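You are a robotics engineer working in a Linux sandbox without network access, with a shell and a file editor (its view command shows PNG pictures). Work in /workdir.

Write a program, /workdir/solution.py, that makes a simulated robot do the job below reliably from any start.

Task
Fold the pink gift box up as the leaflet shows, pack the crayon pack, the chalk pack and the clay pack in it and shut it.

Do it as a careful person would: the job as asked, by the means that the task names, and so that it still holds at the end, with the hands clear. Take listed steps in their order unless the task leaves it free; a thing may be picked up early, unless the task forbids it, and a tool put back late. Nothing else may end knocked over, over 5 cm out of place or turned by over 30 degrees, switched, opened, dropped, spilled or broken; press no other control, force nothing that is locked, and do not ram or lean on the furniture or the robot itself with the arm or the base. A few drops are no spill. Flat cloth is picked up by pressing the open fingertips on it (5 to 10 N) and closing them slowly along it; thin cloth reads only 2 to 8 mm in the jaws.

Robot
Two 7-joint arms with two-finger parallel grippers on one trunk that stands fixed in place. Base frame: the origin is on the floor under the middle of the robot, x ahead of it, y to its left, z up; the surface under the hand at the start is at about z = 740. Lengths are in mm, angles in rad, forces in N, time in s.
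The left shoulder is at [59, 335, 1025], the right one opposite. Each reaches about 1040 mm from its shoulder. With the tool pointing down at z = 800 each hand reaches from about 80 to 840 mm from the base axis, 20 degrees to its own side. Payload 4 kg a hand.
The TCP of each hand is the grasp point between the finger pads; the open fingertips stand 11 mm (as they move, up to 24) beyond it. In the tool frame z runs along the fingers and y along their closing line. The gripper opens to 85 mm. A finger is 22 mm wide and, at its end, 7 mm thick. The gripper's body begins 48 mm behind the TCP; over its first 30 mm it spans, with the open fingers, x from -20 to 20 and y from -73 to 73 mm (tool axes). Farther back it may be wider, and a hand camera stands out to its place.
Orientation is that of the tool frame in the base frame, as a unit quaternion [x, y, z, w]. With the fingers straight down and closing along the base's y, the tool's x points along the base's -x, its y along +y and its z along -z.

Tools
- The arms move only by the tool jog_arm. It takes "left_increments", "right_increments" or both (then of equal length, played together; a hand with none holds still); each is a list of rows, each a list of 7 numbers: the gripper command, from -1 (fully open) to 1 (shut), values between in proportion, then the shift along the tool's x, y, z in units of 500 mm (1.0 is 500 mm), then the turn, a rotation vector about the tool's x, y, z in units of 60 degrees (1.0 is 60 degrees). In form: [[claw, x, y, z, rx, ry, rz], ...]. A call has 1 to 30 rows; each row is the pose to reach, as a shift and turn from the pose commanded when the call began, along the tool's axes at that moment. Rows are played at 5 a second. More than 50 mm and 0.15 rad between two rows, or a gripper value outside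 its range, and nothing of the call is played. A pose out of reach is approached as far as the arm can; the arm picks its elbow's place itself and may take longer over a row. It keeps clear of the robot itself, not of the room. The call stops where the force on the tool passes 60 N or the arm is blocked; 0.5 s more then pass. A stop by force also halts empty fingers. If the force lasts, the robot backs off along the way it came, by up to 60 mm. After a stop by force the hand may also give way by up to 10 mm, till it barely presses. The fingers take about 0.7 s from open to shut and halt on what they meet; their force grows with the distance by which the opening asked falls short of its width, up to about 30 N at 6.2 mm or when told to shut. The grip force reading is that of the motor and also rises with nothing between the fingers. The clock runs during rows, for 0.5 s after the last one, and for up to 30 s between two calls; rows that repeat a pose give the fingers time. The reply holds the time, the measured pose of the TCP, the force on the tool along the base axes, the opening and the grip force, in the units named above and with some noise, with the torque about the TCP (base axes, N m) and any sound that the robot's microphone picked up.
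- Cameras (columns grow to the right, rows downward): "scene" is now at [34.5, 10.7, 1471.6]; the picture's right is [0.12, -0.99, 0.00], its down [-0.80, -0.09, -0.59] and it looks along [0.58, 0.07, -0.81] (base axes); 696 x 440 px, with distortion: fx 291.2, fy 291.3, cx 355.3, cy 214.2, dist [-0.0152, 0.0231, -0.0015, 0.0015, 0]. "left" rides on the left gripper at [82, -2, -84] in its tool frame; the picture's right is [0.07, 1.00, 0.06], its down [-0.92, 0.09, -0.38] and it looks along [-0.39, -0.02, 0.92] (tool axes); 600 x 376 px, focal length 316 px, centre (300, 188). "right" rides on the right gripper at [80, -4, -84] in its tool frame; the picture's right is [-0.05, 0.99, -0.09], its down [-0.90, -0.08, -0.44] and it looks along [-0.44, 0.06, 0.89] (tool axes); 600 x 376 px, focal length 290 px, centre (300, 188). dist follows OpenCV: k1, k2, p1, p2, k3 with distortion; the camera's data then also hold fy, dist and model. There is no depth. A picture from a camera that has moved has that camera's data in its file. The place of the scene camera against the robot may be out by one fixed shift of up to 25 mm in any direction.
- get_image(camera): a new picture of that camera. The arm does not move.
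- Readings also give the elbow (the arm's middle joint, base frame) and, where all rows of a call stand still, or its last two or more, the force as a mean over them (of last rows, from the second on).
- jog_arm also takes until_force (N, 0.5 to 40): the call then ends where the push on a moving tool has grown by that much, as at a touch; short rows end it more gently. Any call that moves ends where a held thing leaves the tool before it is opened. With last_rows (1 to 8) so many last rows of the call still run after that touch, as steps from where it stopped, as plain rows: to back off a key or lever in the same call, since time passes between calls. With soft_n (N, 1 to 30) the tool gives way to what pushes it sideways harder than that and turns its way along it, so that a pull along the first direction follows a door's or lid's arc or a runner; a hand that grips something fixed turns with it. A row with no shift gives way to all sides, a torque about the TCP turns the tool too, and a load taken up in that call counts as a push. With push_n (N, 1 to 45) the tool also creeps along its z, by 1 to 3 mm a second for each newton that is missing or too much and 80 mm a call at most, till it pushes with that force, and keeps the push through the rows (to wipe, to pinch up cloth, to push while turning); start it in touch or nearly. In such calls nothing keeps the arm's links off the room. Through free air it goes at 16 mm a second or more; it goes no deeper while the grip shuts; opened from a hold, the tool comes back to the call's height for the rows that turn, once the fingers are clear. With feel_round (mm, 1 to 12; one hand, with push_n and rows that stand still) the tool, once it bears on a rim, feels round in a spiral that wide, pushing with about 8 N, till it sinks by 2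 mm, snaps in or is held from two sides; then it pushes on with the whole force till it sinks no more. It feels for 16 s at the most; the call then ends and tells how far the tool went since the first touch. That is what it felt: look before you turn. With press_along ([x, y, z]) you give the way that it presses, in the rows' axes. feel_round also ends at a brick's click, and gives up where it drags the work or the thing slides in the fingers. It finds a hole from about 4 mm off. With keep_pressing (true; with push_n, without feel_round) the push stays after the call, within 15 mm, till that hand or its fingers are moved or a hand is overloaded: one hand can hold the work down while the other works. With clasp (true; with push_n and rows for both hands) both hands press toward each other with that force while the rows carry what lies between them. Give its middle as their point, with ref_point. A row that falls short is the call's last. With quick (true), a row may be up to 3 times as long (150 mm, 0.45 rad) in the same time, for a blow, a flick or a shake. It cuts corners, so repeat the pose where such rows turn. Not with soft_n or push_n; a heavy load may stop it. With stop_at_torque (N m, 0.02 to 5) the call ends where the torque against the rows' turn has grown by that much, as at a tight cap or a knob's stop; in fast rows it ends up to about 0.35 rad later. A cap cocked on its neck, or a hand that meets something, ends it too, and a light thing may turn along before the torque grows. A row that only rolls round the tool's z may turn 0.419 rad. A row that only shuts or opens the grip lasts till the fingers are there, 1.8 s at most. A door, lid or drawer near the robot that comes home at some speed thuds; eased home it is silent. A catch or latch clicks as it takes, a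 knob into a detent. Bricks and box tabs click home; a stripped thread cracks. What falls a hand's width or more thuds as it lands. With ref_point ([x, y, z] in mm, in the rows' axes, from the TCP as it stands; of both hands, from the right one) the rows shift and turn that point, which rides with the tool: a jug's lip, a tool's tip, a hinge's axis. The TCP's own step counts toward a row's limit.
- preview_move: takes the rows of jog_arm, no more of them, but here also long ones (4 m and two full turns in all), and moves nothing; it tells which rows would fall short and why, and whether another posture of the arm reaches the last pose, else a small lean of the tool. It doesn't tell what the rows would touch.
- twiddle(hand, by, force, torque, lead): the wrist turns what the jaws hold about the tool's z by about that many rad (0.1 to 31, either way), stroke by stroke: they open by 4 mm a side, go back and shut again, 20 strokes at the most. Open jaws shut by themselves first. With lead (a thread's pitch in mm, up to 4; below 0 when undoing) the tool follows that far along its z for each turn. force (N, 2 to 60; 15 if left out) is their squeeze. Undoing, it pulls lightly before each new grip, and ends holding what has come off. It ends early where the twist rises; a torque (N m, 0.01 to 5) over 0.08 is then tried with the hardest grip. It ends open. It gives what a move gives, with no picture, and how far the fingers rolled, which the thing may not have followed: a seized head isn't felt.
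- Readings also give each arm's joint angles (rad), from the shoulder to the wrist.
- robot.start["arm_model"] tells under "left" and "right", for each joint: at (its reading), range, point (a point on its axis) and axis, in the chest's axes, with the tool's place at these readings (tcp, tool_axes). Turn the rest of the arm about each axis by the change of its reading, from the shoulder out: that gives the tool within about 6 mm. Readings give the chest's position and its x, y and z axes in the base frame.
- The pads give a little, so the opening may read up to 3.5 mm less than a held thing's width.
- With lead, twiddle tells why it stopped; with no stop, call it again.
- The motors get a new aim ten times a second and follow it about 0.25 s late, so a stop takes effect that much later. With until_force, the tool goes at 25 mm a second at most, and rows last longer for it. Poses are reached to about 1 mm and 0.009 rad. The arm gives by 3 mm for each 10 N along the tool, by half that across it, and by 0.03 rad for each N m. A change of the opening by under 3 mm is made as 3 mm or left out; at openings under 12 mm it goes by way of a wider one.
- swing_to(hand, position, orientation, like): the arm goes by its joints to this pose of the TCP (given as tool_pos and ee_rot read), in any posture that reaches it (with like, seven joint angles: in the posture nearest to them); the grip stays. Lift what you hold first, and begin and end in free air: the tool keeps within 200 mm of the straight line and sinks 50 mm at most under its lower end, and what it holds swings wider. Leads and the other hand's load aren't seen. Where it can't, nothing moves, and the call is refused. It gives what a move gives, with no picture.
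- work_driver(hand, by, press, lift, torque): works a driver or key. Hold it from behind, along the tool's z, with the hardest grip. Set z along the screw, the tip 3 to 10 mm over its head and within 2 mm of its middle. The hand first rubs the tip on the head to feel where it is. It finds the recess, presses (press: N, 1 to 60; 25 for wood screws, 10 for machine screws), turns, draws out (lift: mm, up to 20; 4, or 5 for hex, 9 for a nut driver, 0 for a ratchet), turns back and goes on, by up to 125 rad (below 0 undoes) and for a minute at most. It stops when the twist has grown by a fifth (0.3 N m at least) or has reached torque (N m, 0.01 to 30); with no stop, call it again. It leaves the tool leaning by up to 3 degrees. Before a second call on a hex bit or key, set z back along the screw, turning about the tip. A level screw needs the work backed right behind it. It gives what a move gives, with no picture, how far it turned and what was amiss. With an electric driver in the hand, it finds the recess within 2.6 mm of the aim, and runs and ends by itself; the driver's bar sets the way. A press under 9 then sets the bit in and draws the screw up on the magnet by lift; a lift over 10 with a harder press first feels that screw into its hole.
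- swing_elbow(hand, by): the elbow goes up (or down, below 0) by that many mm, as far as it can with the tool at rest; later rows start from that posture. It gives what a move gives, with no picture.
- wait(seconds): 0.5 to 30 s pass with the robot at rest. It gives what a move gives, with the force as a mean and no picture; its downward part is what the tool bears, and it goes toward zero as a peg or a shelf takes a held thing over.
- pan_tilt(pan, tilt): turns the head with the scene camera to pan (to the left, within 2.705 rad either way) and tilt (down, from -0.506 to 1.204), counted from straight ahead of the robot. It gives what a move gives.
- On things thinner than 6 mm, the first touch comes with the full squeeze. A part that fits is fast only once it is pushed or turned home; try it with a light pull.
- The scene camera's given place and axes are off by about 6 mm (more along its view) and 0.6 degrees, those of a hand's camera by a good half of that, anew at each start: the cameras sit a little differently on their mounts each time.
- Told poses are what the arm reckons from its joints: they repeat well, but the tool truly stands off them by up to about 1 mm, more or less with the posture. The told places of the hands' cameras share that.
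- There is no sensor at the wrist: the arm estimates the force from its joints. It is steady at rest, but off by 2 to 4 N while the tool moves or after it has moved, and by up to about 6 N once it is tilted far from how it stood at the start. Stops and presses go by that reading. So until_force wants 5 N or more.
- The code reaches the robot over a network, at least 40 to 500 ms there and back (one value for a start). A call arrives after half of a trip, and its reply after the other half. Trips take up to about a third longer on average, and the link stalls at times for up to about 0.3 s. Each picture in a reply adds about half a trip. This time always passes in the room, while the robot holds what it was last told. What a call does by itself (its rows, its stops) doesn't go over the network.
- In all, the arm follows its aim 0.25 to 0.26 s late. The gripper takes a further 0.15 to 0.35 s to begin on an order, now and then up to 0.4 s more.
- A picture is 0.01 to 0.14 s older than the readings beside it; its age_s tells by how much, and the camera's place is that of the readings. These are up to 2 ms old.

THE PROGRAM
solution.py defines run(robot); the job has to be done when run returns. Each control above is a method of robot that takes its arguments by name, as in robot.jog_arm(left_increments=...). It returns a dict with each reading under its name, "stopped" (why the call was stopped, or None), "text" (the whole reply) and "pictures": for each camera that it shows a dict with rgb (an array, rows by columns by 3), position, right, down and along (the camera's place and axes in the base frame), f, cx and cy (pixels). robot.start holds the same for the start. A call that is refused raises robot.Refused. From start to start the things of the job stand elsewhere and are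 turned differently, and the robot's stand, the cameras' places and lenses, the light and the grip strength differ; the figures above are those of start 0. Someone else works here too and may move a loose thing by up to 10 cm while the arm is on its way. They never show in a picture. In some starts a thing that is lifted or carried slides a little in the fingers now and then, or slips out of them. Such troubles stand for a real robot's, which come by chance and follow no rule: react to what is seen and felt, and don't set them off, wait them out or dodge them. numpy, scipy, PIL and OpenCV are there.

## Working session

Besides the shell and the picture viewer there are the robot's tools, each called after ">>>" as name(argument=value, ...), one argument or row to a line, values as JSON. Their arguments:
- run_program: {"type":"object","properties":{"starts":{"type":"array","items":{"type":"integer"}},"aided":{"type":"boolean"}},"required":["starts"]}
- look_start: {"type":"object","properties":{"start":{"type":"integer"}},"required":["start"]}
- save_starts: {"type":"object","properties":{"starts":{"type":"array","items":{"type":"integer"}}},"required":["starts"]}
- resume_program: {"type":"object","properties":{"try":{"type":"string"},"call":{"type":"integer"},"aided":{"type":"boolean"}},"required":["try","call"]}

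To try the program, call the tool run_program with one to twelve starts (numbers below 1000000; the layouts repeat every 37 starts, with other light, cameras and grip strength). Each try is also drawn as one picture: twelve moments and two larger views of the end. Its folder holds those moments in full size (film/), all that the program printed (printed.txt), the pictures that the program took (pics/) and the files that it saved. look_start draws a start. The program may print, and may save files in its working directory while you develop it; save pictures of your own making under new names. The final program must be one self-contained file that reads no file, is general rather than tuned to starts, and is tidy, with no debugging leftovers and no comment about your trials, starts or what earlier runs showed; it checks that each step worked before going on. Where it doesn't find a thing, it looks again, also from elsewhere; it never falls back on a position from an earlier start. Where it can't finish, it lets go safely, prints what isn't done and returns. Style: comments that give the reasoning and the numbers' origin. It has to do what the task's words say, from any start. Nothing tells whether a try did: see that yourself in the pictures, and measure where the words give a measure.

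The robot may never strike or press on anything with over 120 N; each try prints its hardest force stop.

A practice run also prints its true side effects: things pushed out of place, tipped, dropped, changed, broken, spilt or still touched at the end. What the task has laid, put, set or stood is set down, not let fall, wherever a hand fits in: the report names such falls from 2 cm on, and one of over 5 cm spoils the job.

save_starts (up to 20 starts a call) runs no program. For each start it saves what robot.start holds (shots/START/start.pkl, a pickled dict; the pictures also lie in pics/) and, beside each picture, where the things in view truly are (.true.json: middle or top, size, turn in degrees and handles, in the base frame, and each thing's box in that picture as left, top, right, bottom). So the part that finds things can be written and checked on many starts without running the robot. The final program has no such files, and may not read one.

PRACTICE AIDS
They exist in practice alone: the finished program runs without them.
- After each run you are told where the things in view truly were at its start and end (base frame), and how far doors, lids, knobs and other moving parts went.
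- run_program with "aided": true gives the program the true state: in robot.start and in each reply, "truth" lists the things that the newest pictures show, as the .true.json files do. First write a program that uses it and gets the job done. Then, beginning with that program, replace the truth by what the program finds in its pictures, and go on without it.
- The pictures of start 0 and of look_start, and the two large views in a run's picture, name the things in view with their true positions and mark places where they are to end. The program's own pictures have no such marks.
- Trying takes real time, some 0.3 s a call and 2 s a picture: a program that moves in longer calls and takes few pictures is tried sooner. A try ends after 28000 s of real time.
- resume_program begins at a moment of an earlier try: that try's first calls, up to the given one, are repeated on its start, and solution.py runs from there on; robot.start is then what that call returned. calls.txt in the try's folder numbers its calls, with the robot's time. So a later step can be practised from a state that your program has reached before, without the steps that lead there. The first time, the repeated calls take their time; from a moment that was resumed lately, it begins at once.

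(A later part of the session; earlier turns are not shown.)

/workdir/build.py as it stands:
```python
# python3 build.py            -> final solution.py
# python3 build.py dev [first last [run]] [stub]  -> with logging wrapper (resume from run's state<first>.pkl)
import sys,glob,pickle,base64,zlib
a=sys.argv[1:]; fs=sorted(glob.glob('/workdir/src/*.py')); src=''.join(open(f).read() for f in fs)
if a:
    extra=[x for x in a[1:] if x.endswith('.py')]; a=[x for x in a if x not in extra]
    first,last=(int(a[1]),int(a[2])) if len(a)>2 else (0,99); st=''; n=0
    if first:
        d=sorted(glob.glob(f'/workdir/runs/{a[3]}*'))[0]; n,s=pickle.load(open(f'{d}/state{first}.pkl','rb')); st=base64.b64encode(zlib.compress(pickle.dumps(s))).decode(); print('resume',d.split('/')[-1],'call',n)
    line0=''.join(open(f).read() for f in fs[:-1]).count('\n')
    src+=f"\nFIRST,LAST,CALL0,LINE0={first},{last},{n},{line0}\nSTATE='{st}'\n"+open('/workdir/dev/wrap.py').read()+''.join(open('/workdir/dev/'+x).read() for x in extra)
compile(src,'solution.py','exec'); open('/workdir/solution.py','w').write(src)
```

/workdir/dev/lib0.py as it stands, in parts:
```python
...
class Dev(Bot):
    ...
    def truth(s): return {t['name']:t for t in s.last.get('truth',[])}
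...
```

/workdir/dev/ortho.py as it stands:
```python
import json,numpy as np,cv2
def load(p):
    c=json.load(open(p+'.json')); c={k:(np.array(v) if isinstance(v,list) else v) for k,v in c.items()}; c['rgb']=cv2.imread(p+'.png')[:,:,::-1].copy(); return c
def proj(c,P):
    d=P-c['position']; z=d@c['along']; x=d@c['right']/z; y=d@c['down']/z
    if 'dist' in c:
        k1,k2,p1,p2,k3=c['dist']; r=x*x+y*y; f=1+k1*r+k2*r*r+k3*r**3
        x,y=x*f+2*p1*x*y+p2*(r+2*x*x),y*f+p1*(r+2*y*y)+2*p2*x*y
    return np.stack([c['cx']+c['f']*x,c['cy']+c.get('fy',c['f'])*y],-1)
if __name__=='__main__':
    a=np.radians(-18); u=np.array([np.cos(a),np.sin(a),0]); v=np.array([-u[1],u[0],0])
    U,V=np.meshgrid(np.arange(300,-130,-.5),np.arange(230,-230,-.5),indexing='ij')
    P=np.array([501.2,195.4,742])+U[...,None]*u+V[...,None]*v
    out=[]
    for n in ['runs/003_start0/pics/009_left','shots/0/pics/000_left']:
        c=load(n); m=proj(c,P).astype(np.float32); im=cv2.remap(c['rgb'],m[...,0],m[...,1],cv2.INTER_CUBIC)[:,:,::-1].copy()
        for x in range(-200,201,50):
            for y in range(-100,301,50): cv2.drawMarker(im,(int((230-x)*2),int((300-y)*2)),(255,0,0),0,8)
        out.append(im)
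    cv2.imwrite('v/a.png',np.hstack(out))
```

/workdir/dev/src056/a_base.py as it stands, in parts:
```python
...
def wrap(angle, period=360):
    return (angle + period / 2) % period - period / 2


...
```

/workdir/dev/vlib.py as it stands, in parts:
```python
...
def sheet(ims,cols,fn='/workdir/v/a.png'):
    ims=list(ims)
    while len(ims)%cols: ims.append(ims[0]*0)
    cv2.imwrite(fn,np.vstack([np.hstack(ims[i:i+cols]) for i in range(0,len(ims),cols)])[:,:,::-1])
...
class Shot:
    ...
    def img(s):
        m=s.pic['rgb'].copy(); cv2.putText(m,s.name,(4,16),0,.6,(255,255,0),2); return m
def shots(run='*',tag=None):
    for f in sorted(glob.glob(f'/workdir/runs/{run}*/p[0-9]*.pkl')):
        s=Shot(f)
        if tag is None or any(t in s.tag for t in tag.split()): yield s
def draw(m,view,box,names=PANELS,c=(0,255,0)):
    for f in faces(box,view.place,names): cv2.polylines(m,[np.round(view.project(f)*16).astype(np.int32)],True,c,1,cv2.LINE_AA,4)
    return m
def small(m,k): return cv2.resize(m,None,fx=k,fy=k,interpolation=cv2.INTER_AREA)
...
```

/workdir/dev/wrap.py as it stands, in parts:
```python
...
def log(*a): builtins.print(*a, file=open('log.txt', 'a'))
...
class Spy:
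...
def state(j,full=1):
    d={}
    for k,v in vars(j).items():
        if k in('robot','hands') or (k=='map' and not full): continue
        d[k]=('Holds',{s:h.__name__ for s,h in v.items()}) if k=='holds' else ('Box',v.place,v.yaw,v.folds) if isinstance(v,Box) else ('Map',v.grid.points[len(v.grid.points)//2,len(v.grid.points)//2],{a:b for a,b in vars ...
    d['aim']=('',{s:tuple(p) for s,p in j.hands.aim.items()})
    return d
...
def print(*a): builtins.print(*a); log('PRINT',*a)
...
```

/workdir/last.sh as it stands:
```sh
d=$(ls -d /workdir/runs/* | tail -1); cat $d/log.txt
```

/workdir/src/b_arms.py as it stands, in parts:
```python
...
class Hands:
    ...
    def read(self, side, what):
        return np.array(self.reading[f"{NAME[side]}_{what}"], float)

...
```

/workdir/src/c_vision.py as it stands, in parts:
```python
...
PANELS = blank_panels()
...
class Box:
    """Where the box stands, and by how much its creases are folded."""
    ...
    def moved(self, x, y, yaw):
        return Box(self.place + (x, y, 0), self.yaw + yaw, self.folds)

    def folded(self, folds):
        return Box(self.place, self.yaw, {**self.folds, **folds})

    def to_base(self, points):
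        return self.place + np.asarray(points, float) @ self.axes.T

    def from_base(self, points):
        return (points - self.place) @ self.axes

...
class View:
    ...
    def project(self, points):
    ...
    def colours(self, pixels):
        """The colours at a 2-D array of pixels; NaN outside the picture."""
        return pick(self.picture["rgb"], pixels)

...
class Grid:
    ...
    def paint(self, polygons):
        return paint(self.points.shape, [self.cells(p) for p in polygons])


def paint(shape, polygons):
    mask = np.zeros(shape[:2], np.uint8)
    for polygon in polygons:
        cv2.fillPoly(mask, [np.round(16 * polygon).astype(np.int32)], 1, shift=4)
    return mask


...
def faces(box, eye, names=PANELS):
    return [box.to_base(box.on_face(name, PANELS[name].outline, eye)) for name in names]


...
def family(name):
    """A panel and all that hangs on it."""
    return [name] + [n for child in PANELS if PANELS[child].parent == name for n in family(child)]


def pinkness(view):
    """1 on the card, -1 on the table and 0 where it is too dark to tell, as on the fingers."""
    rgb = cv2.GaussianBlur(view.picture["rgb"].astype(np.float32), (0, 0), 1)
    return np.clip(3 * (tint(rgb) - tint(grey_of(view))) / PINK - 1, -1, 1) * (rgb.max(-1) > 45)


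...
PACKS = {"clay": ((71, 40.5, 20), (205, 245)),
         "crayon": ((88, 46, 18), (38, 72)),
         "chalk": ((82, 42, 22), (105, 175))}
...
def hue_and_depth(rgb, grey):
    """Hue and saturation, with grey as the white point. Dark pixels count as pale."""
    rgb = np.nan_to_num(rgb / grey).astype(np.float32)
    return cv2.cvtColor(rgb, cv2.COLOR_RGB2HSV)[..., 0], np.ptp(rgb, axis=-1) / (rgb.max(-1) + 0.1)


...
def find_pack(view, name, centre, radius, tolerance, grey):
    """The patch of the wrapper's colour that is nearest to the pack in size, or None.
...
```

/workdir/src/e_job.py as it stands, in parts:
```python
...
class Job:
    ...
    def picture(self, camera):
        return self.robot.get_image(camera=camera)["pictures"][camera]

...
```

View /workdir/v/a.png

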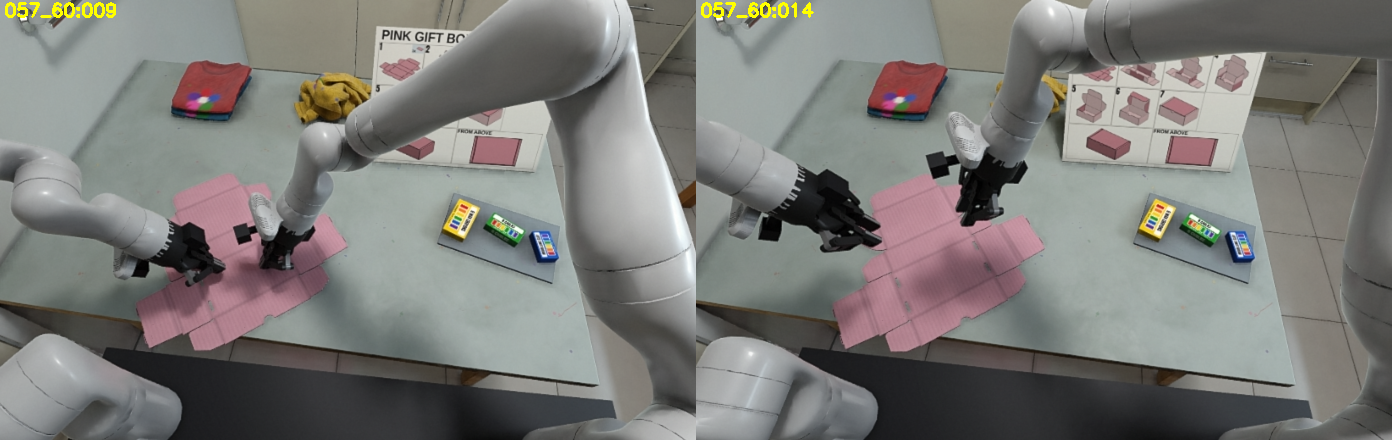

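```bash
cd /workdir && awk '/^== 1 /{p=1} p' runs/057_start52/log.txt | grep -v "get_image\|wait" | cut -c1-150 | sed -n 8,52p; echo;  awk '/^== 1 /{p=1} p' runs/057_start56/log.txt | cut -c1-150 | sed -n 7,13p
```

```text
38 81s fold_front_269/raise_blank250 |r -75,-56,137 w60.8 
  SHORT right 128.6 0.091 [ 0.85  0.8   0.05  1.17 -0.    1.08  0.47]
39 83s fold_front_269/raise_blank250 |r -92,-24,15 w60.8 
40 86s fold_front_269/raise_blank251 |r -84,-23,5 F-9,-2,6 w62.0 
41 90s fold_front_269/raise_blank252 box7,0,12 y1 t23 B=23 F=6 |l 93,-11,7 F0,0,26 w0.0 |r -63,-24,79 F-7,-2,3 w61.6 
  SHORT right 39.9 0.014 [ 0.8   0.99 -0.16  0.99  0.28  1.13  0.29]
42 91s fold_front_269/raise_blank252 box7,0,12 y1 t24 |r -63,-25,80 F-7,-1,4 w61.6 
  SHORT right 39.1 0.014 [ 0.8   0.99 -0.16  0.99  0.28  1.13  0.29]
43 92s fold_front_269/raise_blank252 box7,0,12 y0 t24 |r -63,-25,80 F-8,-1,4 w61.6 
  SHORT right 39.0 0.013 [ 0.8   0.99 -0.16  0.99  0.28  1.13  0.29]
44 94s fold_front_269/raise_blank252 |r -63,-25,80 F-8,-1,4 w61.6 
  SHORT right 39.0 0.013 [ 0.8   0.99 -0.16  0.99  0.28  1.13  0.29]
45 95s fold_front_269/raise_blank253 |r -63,-25,80 F-8,-1,4 w61.6 
  SHORT right 68.6 0.132 [ 0.8   0.99 -0.16  0.99  0.28  1.13  0.29]
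46 99s fold_front_269/raise_blank253 box3,0,3 y0 t6 F=0 B=6 |r -75,-24,11 F-15,1,1 w62.4 
47 105s fold_front_269/raise_blank255 box53,1,29 y0 t82 B=82 F=3 RO=2 LO=2 |r 71,-13,154 F-4,1,-2 w60.8 
48 108s fold_front_269/raise_blank257 box53,0,29 y1 t83 F=-1 |r 42,-26,144 w3.2 
49 114s fold_front_271 box62,0,31 y0 t75 F=6 B=72 |l 26,188,200 w0.0 LIMl[6] 
50 115s fold_front_274 box96,2,29 y0 t81 F=3 B=81 |r 84,-25,144 F-3,0,8 w2.8 
52 126s fold_front_276 box8,1,0 y0 t0 F=83 B=39 LO=1 |r -53,-25,32 w3.2 
53 129s fold_front_278 box6,1,0 y0 t0 F=138 rfe=-3 RO=-0 lfe=-3 |r -27,-26,22 F-1,-3,7 w2.8 
55 142s fold_front_280 box9,2,0 y-1 t0 F=83 rfe=-1 lfe=-1 |r -52,-24,33 F-2,0,9 w2.8 
56 145s by_side_fla85/approach |l 1,158,98 w80.0 
57 147s press |l 1,158,21 w80.0 
58 150s press |l 2,159,7 F-7,-2,22 w82.0 
59 152s press |l 3,158,6 F-9,-2,31 w83.2 
60 153s press |l 2,158,6 F-10,-3,37 w83.2 
61 154s press |l 3,158,6 F-11,-3,39 w83.2 
62 157s let_go |r -53,-74,82 w24.0 
63 162s look132/approach |r 29,-191,200 F-3,0,-3 w0.0 
  LOOK moved 8.5,2.1,-0.9 err -0.5,0.3,-0.2
  CHECK {'back': 39, 'front': 82}
== 2 fold_back_wall call 64
65 166s fold_back_w298/approach box1,0,0 y0 t0 |r 185,-177,61 w0.0 
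66 173s fold_back_w299 box1,1,0 y0 t0 B=113 |r 51,-73,50 w0.0 
67 175s fold_back_w299 rbe=-4 lbe=-4 B=139 |r 37,-71,32 F3,-3,17 w0.0 
69 189s fold_back_w301 lbe=-10 rbe=-10 |r 99,-186,66 w0.0 
70 191s look132/approach B=86 |r 29,-191,200 w0.0 
  LOOK moved 0.7,0.6,0.0 err -0.6,-0.1,-0.3
  CHECK {'back': 87}
== 3 fold_ear -1 front call 71
72 194s push_round309/approach box0,0,0 y0 t0 |r -88,-174,85 w0.0 
73 201s fold_ear317/push_round310 rfe=149 F=76 |r -25,-58,16 w0.0 
75 215s fold_ear317/push_round312 rfe=88 |r -18,-123,86 F-1,1,-4 w0.0 
76 217s look132/approach box1,0,0 y0 t0 |r 29,-191,201 w0.0 

61 126s fold_front_269/raise_blank255 box48,1,29 y0 t79 B=79 F=4 |r 62,-10,152 w60.8 
62 129s fold_front_269/raise_blank257 |r 33,-25,143 w2.9 
63 131s fold_front_271 box51,1,30 y0 t76 F=5 B=75 |l 25,190,200 w0.0 
64 132s fold_front_274 box83,2,29 y0 t84 F=-0 RO=-2 B=84 chal114,-240,16y-77t0 |r 75,-23,145 F-5,1,13 w2.9 
65 138s fold_front_275 wait: 
66 142s fold_front_276 box-3,1,0 y0 t0 F=83 RO=1 B=41 |r -63,-25,33 F-3,1,3 w3.2 
67 145s fold_front_278 box-5,1,0 y1 t0 F=139 rfe=-3 lfe=-3 |r -37,-25,22 F-1,-3,8 w3.2 
```

```bash
cd /workdir && awk '/^== 5 /{p=1} p' runs/057_start52/log.txt | grep -v "get_image\|wait" | cut -c1-150 | sed -n 2,22p; echo;  awk '/^== 1 /{p=1} p' runs/057_start56/log.txt | grep -v "get_image\|wait\|press" | cut -c1-150 | sed -n 13,19p;  grep "drag\|chal" runs/057_start56/log.txt | grep -v press | cut -c1-170 | head -14; grep -B7 -m1 PRINT runs/057_start57/log.txt | cut -c1-140
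```

```text
85 252s by_front_wa91/approach |r -57,-104,115 w30.0 
86 255s by_front_wa92/grip box5,2,0 y1 t0 rfe=79 F=86 |l -7,158,6 F-5,0,37 w82.8 |r -52,-39,25 F-5,-4,9 w3.2 
87 257s let_go box10,2,0 y-1 t0 |l -6,186,71 w85.2 |r -48,-38,25 F-3,0,6 w2.8 
88 261s push_round309/approach |l 22,184,190 w0.0 LIMl[6] 
  SHORT left 160.7 1.313 [-0.14  1.22 -0.31  0.2   0.01  2.04 -1.5 ]
89 262s push_round309/approach box11,2,0 y-1 t0 |l 21,185,189 w0.0 LIMl[6] 
  SHORT left 159.4 1.254 [-0.14  1.22 -0.3   0.18  0.01  2.05 -1.56]
90 263s push_round309/approach |l 22,185,192 w0.0 LIMl[6] 
  SHORT left 161.8 1.104 [-0.14  1.21 -0.29  0.19  0.    2.04 -1.71]
91 265s push_round309/approach |l 20,186,191 w0.0 LIMl[6] 
  SHORT left 160.7 0.897 [-0.14  1.22 -0.27  0.18 -0.01  2.05 -1.92]
92 266s push_round309/approach |l 21,187,194 w0.0 LIMl[6] 
  SHORT left 162.5 0.674 [-0.14  1.22 -0.26  0.18 -0.03  2.05 -2.16]
93 268s push_round309/approach |l 21,187,195 w0.0 LIMl[6] 
  SHORT left 163.2 0.454 [-0.14  1.2  -0.24  0.2  -0.04  2.04 -2.4 ]
94 270s push_round309/approach |l -94,175,86 w0.0 
95 276s fold_ear317/push_round310 box10,2,0 y0 t0 lfe=172 |l -31,58,17 F4,2,0 w0.0 
97 290s fold_ear317/push_round312 box12,2,0 y-1 t0 lfe=103 |l -24,123,86 w0.0 
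98 292s look132/approach box11,2,0 y-1 t0 |l 20,183,190 w0.0 LIMl[6] 
  SHORT left 13.0 0.037 [-0.14  1.22 -0.24  0.18 -0.07  2.06 -2.84]
99 293s look132/approach |l 21,185,192 w0.0 LIMl[6] 

69 158s fold_front_280 box-2,1,0 y0 t0 F=84 rfe=-1 lfe=-1 |r -62,-24,33 F0,0,9 w2.9 
70 160s by_side_fla85/approach box-3,1,0 y0 t0 |l 1,160,98 w80.9 
74 166s let_go |r -71,-75,82 w24.1 
75 171s look132/approach |r 22,-189,200 w0.0 
  LOOK moved -3.0,0.2,0.5 err 0.3,-1.1,0.2
  CHECK {'back': 104, 'front': 80}
PRINT Trying again: a crease stands at 104 degrees instead of 30..65.
12 34s lay_out212/drag180 box-13,-21,-7 y64 t0 |l -1,95,27 w0.0 |r -4,-94,28 w0.0 
19 44s lay_out212/drag185 box-8,-25,-7 y32 t0 |l 83,52,-1 F-3,5,10 w0.0 |r -61,-75,-1 F1,-1,8 w0.0 
20 47s lay_out212/drag188 box3,-7,0 y57 t0 |l 24,190,199 w0.0 |r 21,-190,200 w0.0 
22 51s lay_out212/drag180 box-12,-7,0 y32 t0 |l 1,95,26 w0.0 |r -4,-93,27 w0.0 
29 62s lay_out212/drag185 box-33,-100,0 y-9 t0 |l 44,-48,7 F-1,6,10 w0.0 |r -100,-172,7 F4,3,12 w0.0 
30 65s lay_out212/drag188 box11,14,0 y17 t0 |l 24,190,199 w0.0 |r 22,-190,200 w0.0 
32 68s lay_out212/drag180 box-14,5,0 y6 t0 |l 1,95,26 w0.0 |r -3,-94,28 w0.0 
37 75s lay_out212/drag185 box-20,-32,0 y-8 t0 cray48,-427,16y-0t0 chal59,-284,16y-82t0 clay73,-369,16y-0t0 |l 23,37,7 F-2,6,12 w0.0 |r -45,-141,7 F2,4,7 w0.0 
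38 78s lay_out212/drag188 box8,20,0 y3 t0 |l 24,191,199 w0.0 |r 23,-190,200 w0.0 
64 132s fold_front_274 box83,2,29 y0 t84 F=-0 RO=-2 B=84 chal114,-240,16y-77t0 |r 75,-23,145 F-5,1,13 w2.9 
193 488s bring_pack461/press |r 170,-287,27 w0.0 
194 489s bring_pack461/press |r 170,-287,23 w0.0 
195 490s bring_pack461/press |r 170,-287,20 w0.0 
196 490s bring_pack461/press |r 170,-287,17 w0.0 
197 491s bring_pack461/press |r 170,-287,14 w0.0 
198 492s bring_pack461/press |r 170,-287,11 w0.0 
199 493s bring_pack461/press |r 171,-287,8 w0.0 
PRINT Trying again: there is nothing to press on.
```

```bash
cd /workdir; grep -n " B=" runs/057_start52/log.txt | sed -n '10,14p' | cut -c1-130; export OMP_NUM_THREADS=1; cat > /tmp/m.py <<'E'
exec(open('/workdir/dev/vlib.py').read())
S=[Shot(f'/workdir/runs/057_start{a}/p{n:03d}.pkl') for a,n in ((56,76),(49,245),(37,247))]
S.append([s for s in shots('057_start52','fold_ear') if s.side==1][0])
sheet([small(draw(s.img(),s.view,s.true),.8) for s in S],2)
E
python3 /tmp/m.py
```

```text
85:70 191s look132/approach B=86 |r 29,-191,200 w0.0 
100:79 227s fold_ear319/push_round310 rbe=146 B=81 |r 32,-66,16 w0.0 
101:80 229s fold_ear319/push_round310 rbe=166 B=75 |r 42,-58,16 F-3,2,-3 w0.0 
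154:110 319s fold_ear319/push_round310 box1,-1,0 y0 t0 lbe=-4 B=36 |l 35,57,15 w0.0 
255:171 438s by_front_wa92/grip box0,0,0 y0 t0 F=87 B=38 |r -58,-40,21 F-1,0,4 w3.2 
```

View /workdir/v/a.png

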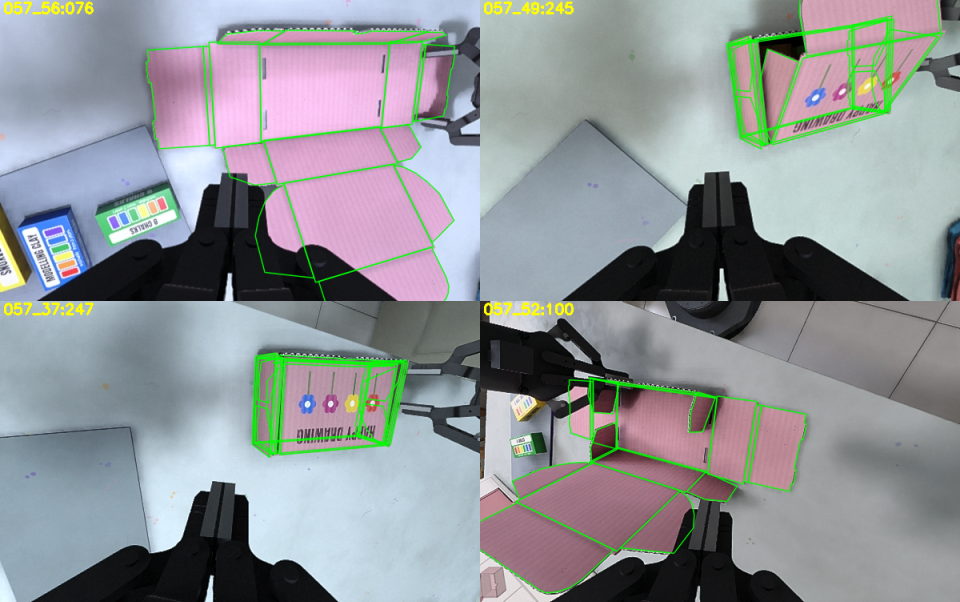

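```bash
cd /workdir && sed -n 98,110p runs/057_start52/log.txt | cut -c1-130; ls runs/057_start52/film | tr '\n' ' '; for n in 37 49 53 57 62; do echo "-- $n"; grep "shut_lid55[789]" runs/057_start$n/log.txt | head -3 | cut -c1-130 | sed 's/cray.*|r/|r/'; grep -A1 "LOOK" runs/057_start$n/log.txt | grep -B1 "tuck" | head -2; done; for d in runs/057*; do grep -h "LOOK" $d/log.txt | awk '{printf "%s ", ($2=="NOFIT"?"N":"") $5}' | cut -c1-260; echo; done
```

```text
== 4 fold_ear -1 back call 77
78 220s push_round309/approach box0,0,0 y0 t0 |r 99,-177,86 F-3,-2,-3 w0.0 
79 227s fold_ear319/push_round310 rbe=146 B=81 |r 32,-66,16 w0.0 
80 229s fold_ear319/push_round310 rbe=166 B=75 |r 42,-58,16 F-3,2,-3 w0.0 
81 240s fold_ear319/push_round311 wait: 
82 242s fold_ear319/push_round312 box1,0,0 y0 t0 rbe=99 |r 28,-122,86 w0.0 
83 246s look132/approach |r 29,-190,201 w0.0 
84 246s look722/look133 get_image:right
  LOOK moved 0.2,0.4,0.0 err -0.8,0.1,-0.4
  CHECK {'back': 75, ('back ear', -1): 102}
== 5 fold_ear 1 front call 84
85 252s by_front_wa91/approach |r -57,-104,115 w30.0 
86 255s by_front_wa92/grip box5,2,0 y1 t0 rfe=79 F=86 |l -7,158,6 F-5,0,37 w82.8 |r -52,-39,25 F-5,-4,9 w3.2 
00_0s.png 01_31s.png 02_58s.png 03_83s.png 04_114s.png 05_150s.png 06_201s.png 07_255s.png 08_330s.png 09_376s.png 10_444s.png 11_503s.png -- 37
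239 611s shut_lid557 lid=50 |r -42,-5,119 F2,-2,4 w85.2 
240 615s shut_lid558 tk=107 lid=54 |r -23,-5,106 F-3,-1,4 w40.4 
241 617s shut_lid559 box0,0,0 y1 t0 lid=71 |r -32,-5,81 F-2,0,4 w40.0 
  LOOK moved 0.6,-0.2,-0.3 err 0.8,0.4,-0.6
  CHECK {'lid': -1, 'tuck': 52}
-- 49
237 658s shut_lid557 tk=51 lid=51 |r -43,-6,117 F1,-1,6 w85.1 
238 663s shut_lid558 box2,0,0 y2 t0 tk=101 lid=57 |r -24,-5,104 F-3,-1,7 w39.1 
239 665s shut_lid559 tk=103 lid=63 F=91 |r -31,-5,90 F-4,-5,18 w41.6 
  LOOK moved 4.6,-0.4,-0.7 err 0.8,0.6,-0.5
  CHECK {'lid': -2, 'tuck': 51}
-- 53
244 633s shut_lid557 box-1,-1,0 y0 t0 lid=49 |r -41,-5,119 w85.1 
245 637s shut_lid558 tk=108 lid=54 |r -23,-4,107 F-3,1,3 w39.5 
246 640s shut_lid559 lid=72 |r -32,-4,81 F-4,0,3 w39.1 
  LOOK moved 1.3,-0.8,-0.0 err 1.2,0.4,-0.3
  CHECK {'lid': -1, 'tuck': 52}
-- 57
269 669s shut_lid557 box-2,0,0 y0 t0 lid=49 |r -42,-4,119 F1,2,3 w85.2 
270 673s shut_lid558 tk=109 lid=55 |r -23,-4,105 F-4,-1,3 w39.6 
271 675s shut_lid559 lid=72 |r -33,-4,80 F-3,-1,3 w39.6 
  LOOK moved 1.3,0.0,-0.0 err 1.4,-0.4,-0.4
  CHECK {'lid': -1, 'tuck': 54}
-- 62
-0.3,0.0,0.1 -0.2,0.0,0.2 0.5,-0.1,-0.0 -0.1,-0.1,0.2 0.0,0.1,0.1 0.7,0.6,0.2 0.6,0.9,0.2 0.3,1.0,0.2 0.4,0.2,0.4 -0.3,0.8,0.3 0.7,0.1,-0.8 0.2,0.7,-0.5 0.8,0.4,-0.6 0.9,0.4,-0.4 0.4,0.3,-0.5 0.3,0.6,-0.5 0.6,0.8,-0.3 0.3,0.4,-0.6 0.5,0.3,-0.4 0.7,0.4,-0.5 0.8

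0.4,-0.2,0.2 0.8,0.2,0.1 0.7,-0.0,-0.4 0.5,-0.1,-0.2 0.5,0.1,-0.2 0.5,0.2,-0.2 0.3,0.2,-0.2 0.1,0.2,-0.2 1.4,-0.7,-0.1 0.8,0.8,-0.5 -0.4,-0.5,-0.2 0.7,1.0,0.1 0.8,0.6,-0.5 0.7,0.7,-0.6 

0.1,0.1,-0.3 -0.5,0.3,-0.2 -0.6,-0.1,-0.3 -0.2,-0.0,-0.3 -0.8,0.1,-0.4 -0.2,0.4,-0.3 -0.4,0.6,-0.4 -0.5,-0.3,-0.1 -0.3,0.3,-0.0 -0.6,-0.0,-0.3 -0.9,-0.1,-0.3 -0.4,0.7,0.1 -0.8,0.5,-0.2 -0.4,0.6,-0.1 

-0.0,0.2,0.4 -0.3,0.0,-0.0 -0.8,0.2,0.1 -0.4,0.0,-0.1 -0.0,0.2,-0.1 -0.0,-1.1,-0.2 -0.0,-0.8,-0.0 -0.0,-1.0,-0.2 0.0,-1.4,0.2 0.2,0.5,0.4 -0.3,-1.3,-0.5 1.2,0.9,0.1 1.2,0.4,-0.3 1.1,1.0,-0.1 1.2,0.7,0.1 1.0,0.6,-0.2 1.0,0.7,-0.1 1.1,0.8,0.1 1.0,0.5,-0.2 1.0,0.

-0.2,-1.1,-0.0 0.3,-1.1,0.2 0.3,-1.0,0.4 

1.1,-1.2,-0.4 1.3,-1.2,0.1 0.9,-1.1,-0.3 0.4,-1.4,-0.2 1.1,-1.3,-0.3 0.9,0.3,0.0 1.0,0.1,-0.0 0.8,-0.7,-0.1 1.2,-0.9,-0.5 0.8,-0.5,-0.2 0.7,-0.1,0.4 0.8,-0.0,0.3 0.6,-1.1,0.2 1.3,-0.6,-0.1 1.4,-0.4,-0.4 2.4,-0.2,-0.3 2.2,-0.3,-0.1 2.1,-0.6,-0.4 2.1,0.1,-0.2 2.


-0.1,-0.4,-0.1 -1.2,-0.7,0.3 -0.7,-0.7,-0.0 -0.9,-0.9,-0.2 -0.6,-0.7,-0.2 -0.2,-0.5,0.1 -0.7,-0.7,-0.5 -0.7,-0.8,-0.4 0.5,-1.2,-0.0 -0.1,-0.0,-0.1 -0.2,-0.3,-0.3 -0.3,0.0,-0.3 0.5,-0.3,-0.9 0.0,0.1,-0.7 0.5,0.1,0.2 1.0,-0.1,-0.2 
```

```bash
cd /workdir && python3 -c "
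import cv2,numpy as np
a=[cv2.imread('runs/057_start52/film/'+n) for n in ('06_201s.png','07_255s.png')]; print(a[0].shape)
cv2.imwrite('v/a.png',cv2.resize(np.hstack(a),None,fx=.8,fy=.8,interpolation=cv2.INTER_AREA))"; awk '/^== 11 /{p=1} p' runs/057_start62/log.txt | grep -v "get_image\|wait\|press" | cut -c1-165 | sed -n 3,22p
```

```text
(400, 640, 3)
182 474s look_for_pa410/swing |r 273,-398,175 w85.2 
  PLAN crayon [ 281. -412.   26.] [-52. -25. -10.] 47.7
184 476s put_pack_in508/bring_pack448 |r 281,-412,126 w80.4 
192 485s put_pack_in508/bring_pack464 cray278,-410,15y-52t0 |r 279,-409,41 w60.7 
193 487s put_pack_in508/bring_pack468 |r 288,-416,16 F-1,-1,5 w64.1 
194 488s put_pack_in508/bring_pack471 cray281,-408,15y-52t0 chal187,-425,17y80t0 |r 288,-417,15 F-1,-2,5 w51.6 
195 491s put_pack_in508/bring_pack475 cray175,-335,14y-29t6 |l -20,97,58 F-3,2,2 w36.5 |r 122,-297,56 w48.5 stopped in row 8 (right hand): the held thing left the to
196 492s put_pack_in507/leave_box399 box1,0,0 y0 t0 |r 123,-297,110 w48.5 
197 494s look_for_pa410/swing |r 113,-296,163 w85.2 
  PLAN crayon [ 176. -339.   14.] [-28. -16.   0.] 52.8
199 497s put_pack_in508/bring_pack448 |r 177,-338,114 w80.4 
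206 505s put_pack_in508/bring_pack464 |r 177,-336,44 w66.0 
207 507s put_pack_in508/bring_pack468 |r 179,-337,11 w66.0 
208 509s put_pack_in508/bring_pack471 |r 179,-336,11 w50.4 
209 511s put_pack_in508/bring_pack471 |r 179,-336,11 w50.4 
210 514s put_pack_in508/bring_pack475 cray-2,-27,87y-1t6 |r 4,-27,84 w50.4 
211 517s put_pack_in518 cray-2,-26,16y-2t11 |r 4,-27,13 F1,-4,3 w50.4 
212 520s put_pack_in519 cray-2,-27,12y-3t0 |r 3,-27,47 w56.4 
213 521s put_pack_in521/push_pack_a484 |r 4,13,45 w0.0 
214 526s put_pack_in521/push_pack_a485 box1,-1,0 y0 t0 cray-2,-48,12y-1t0 |r 5,-8,44 w0.0 
```

View /workdir/v/a.png

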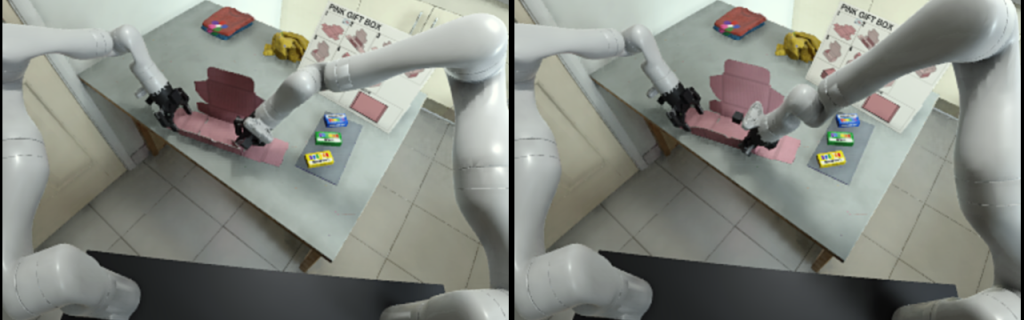

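```bash
cd /workdir && cp -r src dev/src057 && cat > dev/scene.py <<'E'

_ga=Spy.__getattr__
def ga(s,name):
    f=_ga(s,name)
    def call(**k):
        out=f(**k)
        if name in('jog_arm','wait'): _ga(s,'get_image')(camera='scene')
        return out
    return call
Spy.__getattr__=ga
E
python3 build.py dev 5 5 057_start52 scene.py
```

```text
resume 057_start52 call 84
```

>>> resume_program(
  try="057_start52",
  call=84,
  aided=true,
)

```text
start 52: the program ran to its end; ended at 302 s after 31 calls; force stops 0; side effects: gift box front is still touched; picture: runs/058_start52/film.png
truly, at the start (base frame, mm): pink gift box middle [636.0, 258.0, 732.0], turned -107.0 degrees; crayon pack middle [509.0, -162.0, 746.0], turned 106.0 degrees; pink gift box inside top [640.0, 257.0, 733.0], turned -107.0 degrees; chalk pack middle [593.0, -196.0, 747.0], turned 91.0 degrees; clay pack middle [679.0, -229.0, 747.0], turned -80.0 degrees; pink gift box right front ear middle [523.0, 173.0, 732.0], turned to -0.0 degrees (shut 90.0, open 0.0); gift board middle [580.0, -208.0, 733.0], turned 65.0 degrees; pink gift box front wall middle [555.0, 283.0, 732.0], turned to 0.0 degrees (shut 90.0, open 0.0); pink gift box right outer wall middle [601.0, 141.0, 732.0], turned to -0.0 degrees (shut 90.0, open 0.0); pink gift box right wall top middle [591.0, 110.0, 732.0], turned to 0.0 degrees (shut 90.0, open 0.0); pink gift box right inner wall middle [582.0, 79.0, 732.0], turned to 0.0 degrees (shut 90.0, open 0.0); pink gift box right back ear middle [684.0, 124.0, 732.0], turned to 0.0 degrees (shut 90.0, open 0.0); pink gift box left front ear middle [589.0, 392.0, 732.0], turned to -0.0 degrees (shut 90.0, open 0.0); pink gift box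 back wall middle [718.0, 233.0, 732.0], turned to -0.0 degrees (shut 90.0, open 0.0); pink gift box left outer wall middle [672.0, 375.0, 732.0], turned to -0.0 degrees (shut 90.0, open 0.0); pink gift box left wall top middle [681.0, 406.0, 732.0], turned to 0.0 degrees (shut 90.0, open 0.0)
truly, at the end (base frame, mm): pink gift box middle [601.0, 152.0, 732.0], turned -108.0 degrees; crayon pack middle [509.0, -162.0, 746.0], turned 106.0 degrees; pink gift box inside top [605.0, 151.0, 733.0], turned -108.0 degrees; chalk pack middle [593.0, -196.0, 747.0], turned 91.0 degrees; clay pack middle [679.0, -229.0, 747.0], turned -80.0 degrees; pink gift box right front ear middle [539.0, 73.0, 761.0], turned to 78.5 degrees (shut 90.0, open 0.0); pink gift box front wall middle [545.0, 171.0, 760.0], turned to 86.0 degrees (shut 90.0, open 0.0); pink gift box right outer wall middle [563.0, 36.0, 732.0], turned to 0.2 degrees (shut 90.0, open 0.0); pink gift box right back ear middle [612.0, 58.0, 765.0], turned to 99.1 degrees (shut 90.0, open 0.0); pink gift box right wall top middle [553.0, 5.0, 732.0], turned to 0.1 degrees (shut 90.0, open 0.0); pink gift box back wall middle [662.0, 133.0, 760.0], turned to 75.3 degrees (shut 90.0, open 0.0); pink gift box left front ear middle [594.0, 243.0, 761.0], turned to 103.3 degrees (shut 90.0, open 0.0); pink gift box right inner wall middle [543.0, -25.0, 732.0], turned to -0.0 degrees (shut 90.0, open 0.0); pink gift box left lid wing middle [713.0, 224.0, 842.0], turned to 0.1 degrees (shut 90.0, open 0.0); pink gift box right lid wing middle [649.0, 28.0, 842.0], turned to 1.4 degrees (shut 90.0, open 0.0); pink gift box lid middle [681.0, 126.0, 841.0], turned to 0.8 degrees (shut 90.0, open 0.0)
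truly, parts that move: pink gift box right front ear turns from 90 (shut) to 0 (open) degrees: -0 at the start, -6 to 148.6 on the way, 78.5 at the end; pink gift box front wall turns from 90 (shut) to 0 (open) degrees: 0 at the start, -0.9 to 138.9 on the way, 86 at the end; pink gift box right outer wall turns from 90 (shut) to 0 (open) degrees: -0 at the start, -0 to 2.2 on the way, 0.2 at the end; pink gift box right wall top turns from 90 (shut) to 0 (open) degrees: 0 at the start, 0 to 0.1 on the way, 0.1 at the end; pink gift box right inner wall turns from 90 (shut) to 0 (open) degrees: 0 at the start, 0 to 0 on the way, -0 at the end; pink gift box right back ear turns from 90 (shut) to 0 (open) degrees: 0 at the start, -24.1 to 166.5 on the way, 99.1 at the end; pink gift box left front ear turns from 90 (shut) to 0 (open) degrees: -0 at the start, -6 to 172 on the way, 103.3 at the end; pink gift box back wall turns from 90 (shut) to 0 (open) degrees: -0 at the start, -0 to 146.4 on the way, 75.3 at the end
```

```bash
cd /workdir && sh last.sh | grep -v SHORT | cut -c1-120 | head -24
```

```text
== 5 fold_ear 1 front call 84
85 251s by_front_wa91/approach box1,0,0 y0 t0 lbe=-10 rfe=88 rbe=99 |l -8,156,6 F-8,-2,39 w83.2 |r -56,-103,115 w30.0 
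86 251s by_front_wa91/approach get_image:scene
87 254s by_front_wa92/grip box6,4,0 y1 t0 rfe=78 F=86 B=75 |l -7,159,6 F-6,2,38 w83.2 |r -52,-40,25 F-5,-4,6 w3.2 
88 254s by_front_wa92/grip get_image:scene
89 257s let_go box10,3,0 y-1 t0 |l -6,187,71 w85.2 
90 257s let_go get_image:scene
91 261s push_round309/approach |l 22,184,190 w0.0 |r -49,-38,25 F-3,1,6 w2.8 LIMl[6] 
92 261s push_round309/approach get_image:scene
93 263s push_round309/approach box10,4,0 y-1 t0 |l 21,186,191 w0.0 LIMl[6] 
94 263s push_round309/approach get_image:scene
95 265s push_round309/approach |l 21,186,191 w0.0 LIMl[6] 
96 265s push_round309/approach get_image:scene
97 267s push_round309/approach |l 21,187,193 w0.0 LIMl[6] 
98 267s push_round309/approach get_image:scene
99 269s push_round309/approach |l 21,187,195 w0.0 LIMl[6] 
100 269s push_round309/approach get_image:scene box11,4,0 y-1 t0
101 272s push_round309/approach |l 20,187,195 w0.0 LIMl[6] 
102 272s push_round309/approach get_image:scene
103 274s push_round309/approach |l -94,175,85 w0.0 
104 274s push_round309/approach get_image:scene
105 282s fold_ear317/push_round310 box10,4,0 y0 t0 lfe=172 |l -30,59,15 F5,3,1 w0.0 
106 282s fold_ear317/push_round310 get_image:scene
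107 293s fold_ear317/push_round311 wait: box9,4,0 y0 t0 
```

```bash
cd /workdir; export OMP_NUM_THREADS=1; cat > /tmp/m.py <<'E'
exec(open('/workdir/dev/vlib.py').read())
ims=[]
for s in shots('057','put_pack_in'):
    if s.tag[0]!='put_pack_in': continue
    o=s.name
    for n in PACKS:
        t=s.truth.get(n+' pack')
        if t and abs(s.box.from_base(np.array(t['centre']))[1])<90:
            c=np.array(t['centre']); p=find_pack(s.view,n,c,90,.9,s.state['grey'][1])
            o+=f" {n[:4]} "+(f"{((p.centre-c)@s.box.axes)[:2].round()} y{wrap(p.yaw-t['yaw'],180):.0f} {p.length:.0f}x{p.width:.0f}" if p else 'NONE')
    print(o); ims.append(s)
sheet([small(s.img(),.6) for s in ims if '62' in s.name or '49:1' in s.name][-3:],3)
E
python3 /tmp/m.py
```

```text
057_37:162 clay [7. 3.] y0 70x43
057_37:183 clay [7. 2.] y1 70x43 cray [ 6. -3.] y0 80x43
057_37:202 clay [7. 4.] y0 69x41 cray [ 6. -3.] y-0 80x43 chal [8. 1.] y-1 81x49
057_49:161 clay [6. 3.] y2 65x37
057_49:182 clay [6. 3.] y2 65x37 cray [15.  7.] y-0 55x29
057_49:200 clay [7. 5.] y0 65x36 cray [14.  7.] y-0 58x30 chal [8. 1.] y1 80x47
057_53:169 cray [7. 3.] y1 76x41
057_53:189 cray [7. 3.] y-0 76x41 chal [ 8. -3.] y0 69x37
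057_53:207 clay [7. 1.] y-0 67x43 cray [7. 3.] y0 76x40 chal [ 8. -3.] y1 70x38
057_57:164 clay [7. 4.] y0 61x32
057_57:185 clay [7. 3.] y1 61x33 cray [ 7. -3.] y0 72x42
057_57:232 clay [8. 4.] y-1 61x33 cray [ 8. -3.] y0 71x42 chal [ 7. -0.] y-1 72x42
057_62:179 clay [5. 3.] y0 68x39
057_62:216 clay [5. 3.] y1 69x39 cray [  8. -13.] y0 74x29
```

View /workdir/v/a.png

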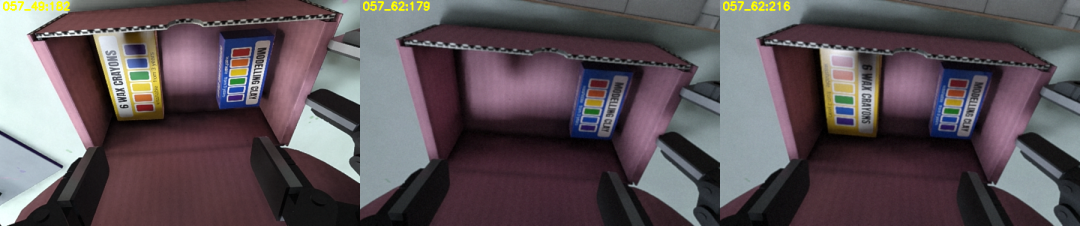

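```bash
cd /workdir && export OMP_NUM_THREADS=1; cat > dev/foldtest.py <<'E'
exec(open('/workdir/dev/vlib.py').read())
cv2.setNumThreads(1)
def terms(view,box,name):
    smooth = cv2.GaussianBlur(np.log(view.picture["rgb"] + 25.0), (0, 0), 1)
    edges = np.tanh(cv2.morphologyEx(smooth, cv2.MORPH_GRADIENT, np.ones((3, 3))).max(-1) / 0.2) - 0.3
    pink=pinkness(view); near=cv2.dilate((pink>.5).astype(np.uint8),np.ones((7,7)))>0; e2=np.where(near,edges,np.minimum(edges,0)); out=[]
    for angle in range(-40,160,2):
        shapes = dict(zip(PANELS, map(view.project, faces(box.folded({name: angle}), view.place))))
        lines = cv2.polylines(np.zeros(edges.shape, np.uint8), [p.round().astype(np.int32) for p in shapes.values()], True, 1, 3)>0
        out.append((edges[lines].sum(),e2[lines].sum(),pink.clip(-1,0)[paint(edges.shape, map(shapes.get, family(name)))>0].sum(),pink[paint(edges.shape,shapes.values())>0].sum()))
    return np.array(out)
def one(f):
    s=Shot(f)
    if 'check' not in s.tag or not s.true: return []
    T=s.true.folds; step=[t for t in s.tag if t.startswith(('fold_','right_b','shut'))]
    if not step: return []
    step=step[0]; box=Box(s.true.place,s.true.yaw,s.box.folds).moved(.7,.5,.3)
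    names={'fold_front_wall':['back','front'],'fold_back_wall':['back','front',('front ear',-1),('back ear',-1)],'right_back_wall':['back'],'fold_ear':['back','front',('front ear',s.side),('back ear',s.side)],'fold_wing':[('wing',s.side)],'fold_tuck':['lid','tuck'],'shut_lid':['lid']}[step]
    return [(s.name,n,T.get(n,0),terms(s.view,box.folded({k:T[k] for k in('front','back')}) if n not in('front','back') else box,n)) for n in names]
if __name__=='__main__':
    from multiprocessing import Pool
    R=sum(Pool(2).map(one,sorted(f for r in sys.argv[1:] for f in glob.glob(f'/workdir/runs/{r}*/p[0-9]*.pkl'))),[]); pickle.dump(R,open('/tmp/fold.pkl','wb')); print(len(R))
E
time python3 dev/foldtest.py 057; cat > /tmp/f.py <<'E'
import pickle,numpy as np
R=pickle.load(open('/tmp/fold.pkl','rb')); A=np.arange(-40,160,2)
for w in ((1,0,.2,0),(0,1,.2,0),(0,1,0,.1),(0,1,0,.2),(0,1,0,.5),(0,1,.1,.2),(0,1,.2,.3)):
    bad=[];E=[]
    for n,k,t,T in R:
        a=A[np.argmax(T@w-1e6*(A>(96 if k=='lid' else 130)))]; E.append(abs(a-t))
        if abs(a-t)>7: bad.append(f"{n[4:]}{k if isinstance(k,str) else k[0][:2]+k[0][-1]}:{t:.0f}>{a}")
    print(w,np.percentile(E,[50,90]).round(1),len(bad),' '.join(bad)[:330])
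E
python3 /tmp/f.py; cat > /tmp/m.py <<'E'
exec(open('/workdir/dev/vlib.py').read())
for s in shots('057','put_pack_in'):
    if s.tag[0]!='put_pack_in': continue
    u,v=np.meshgrid(np.arange(-20,30),np.arange(-80,80)); P=s.box.to_base(np.stack([u,v,0*u+23],-1))
    h,d=hue_and_depth(s.view.colours(s.view.project(P)),s.state['grey'][1]); other=~((h>300)&(h<355)&(d>.15))
    print(s.name,''.join(str(min(9,int(10*x))) for x in other.reshape(40,-1).mean(1)))
E
python3 /tmp/m.py
```

```text
172
(1, 0, 0.2, 0) [1.5 3.5] 5 49:245lid:54>84 52:071back:86>108 52:077back:86>108 56:076back:41>104 62:064back:36>108
(0, 1, 0.2, 0) [1.1 2.9] 2 49:245lid:54>84 52:071back:86>108
(0, 1, 0, 0.1) [1.1 2.8] 0 
(0, 1, 0, 0.2) [1.1 2.8] 0 
(0, 1, 0, 0.5) [1.1 2.9] 0 
(0, 1, 0.1, 0.2) [1.1 2.8] 0 
(0, 1, 0.2, 0.3) [1.1 2.9] 0 
057_37:162 0000000000000000000000000029999999999970
057_37:183 9999999999999100000000000039999999999970
057_37:202 9999999999999199999999999939999999999970
057_49:161 0000000000000000000000000009999999999960
057_49:182 9999999999999930000000000009999999999960
057_49:200 9999999999999938999999999980399999999895
057_53:169 3210000000000000000000000039999999999990
057_53:189 9999999999996000000000000039999999999980
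057_53:207 8999999999974059999999999139999999999990
057_57:164 0000000000000000000000000000699999997691
057_57:185 9999999999999000000000000000799999997791
057_57:232 9999999999999009999999999700099999997791
057_62:179 0000000000000000000000000007999999999970
057_62:216 8999999999999980000000000008999999999960
real	0m19.434s
user	0m37.085s
sys	0m0.545s
```

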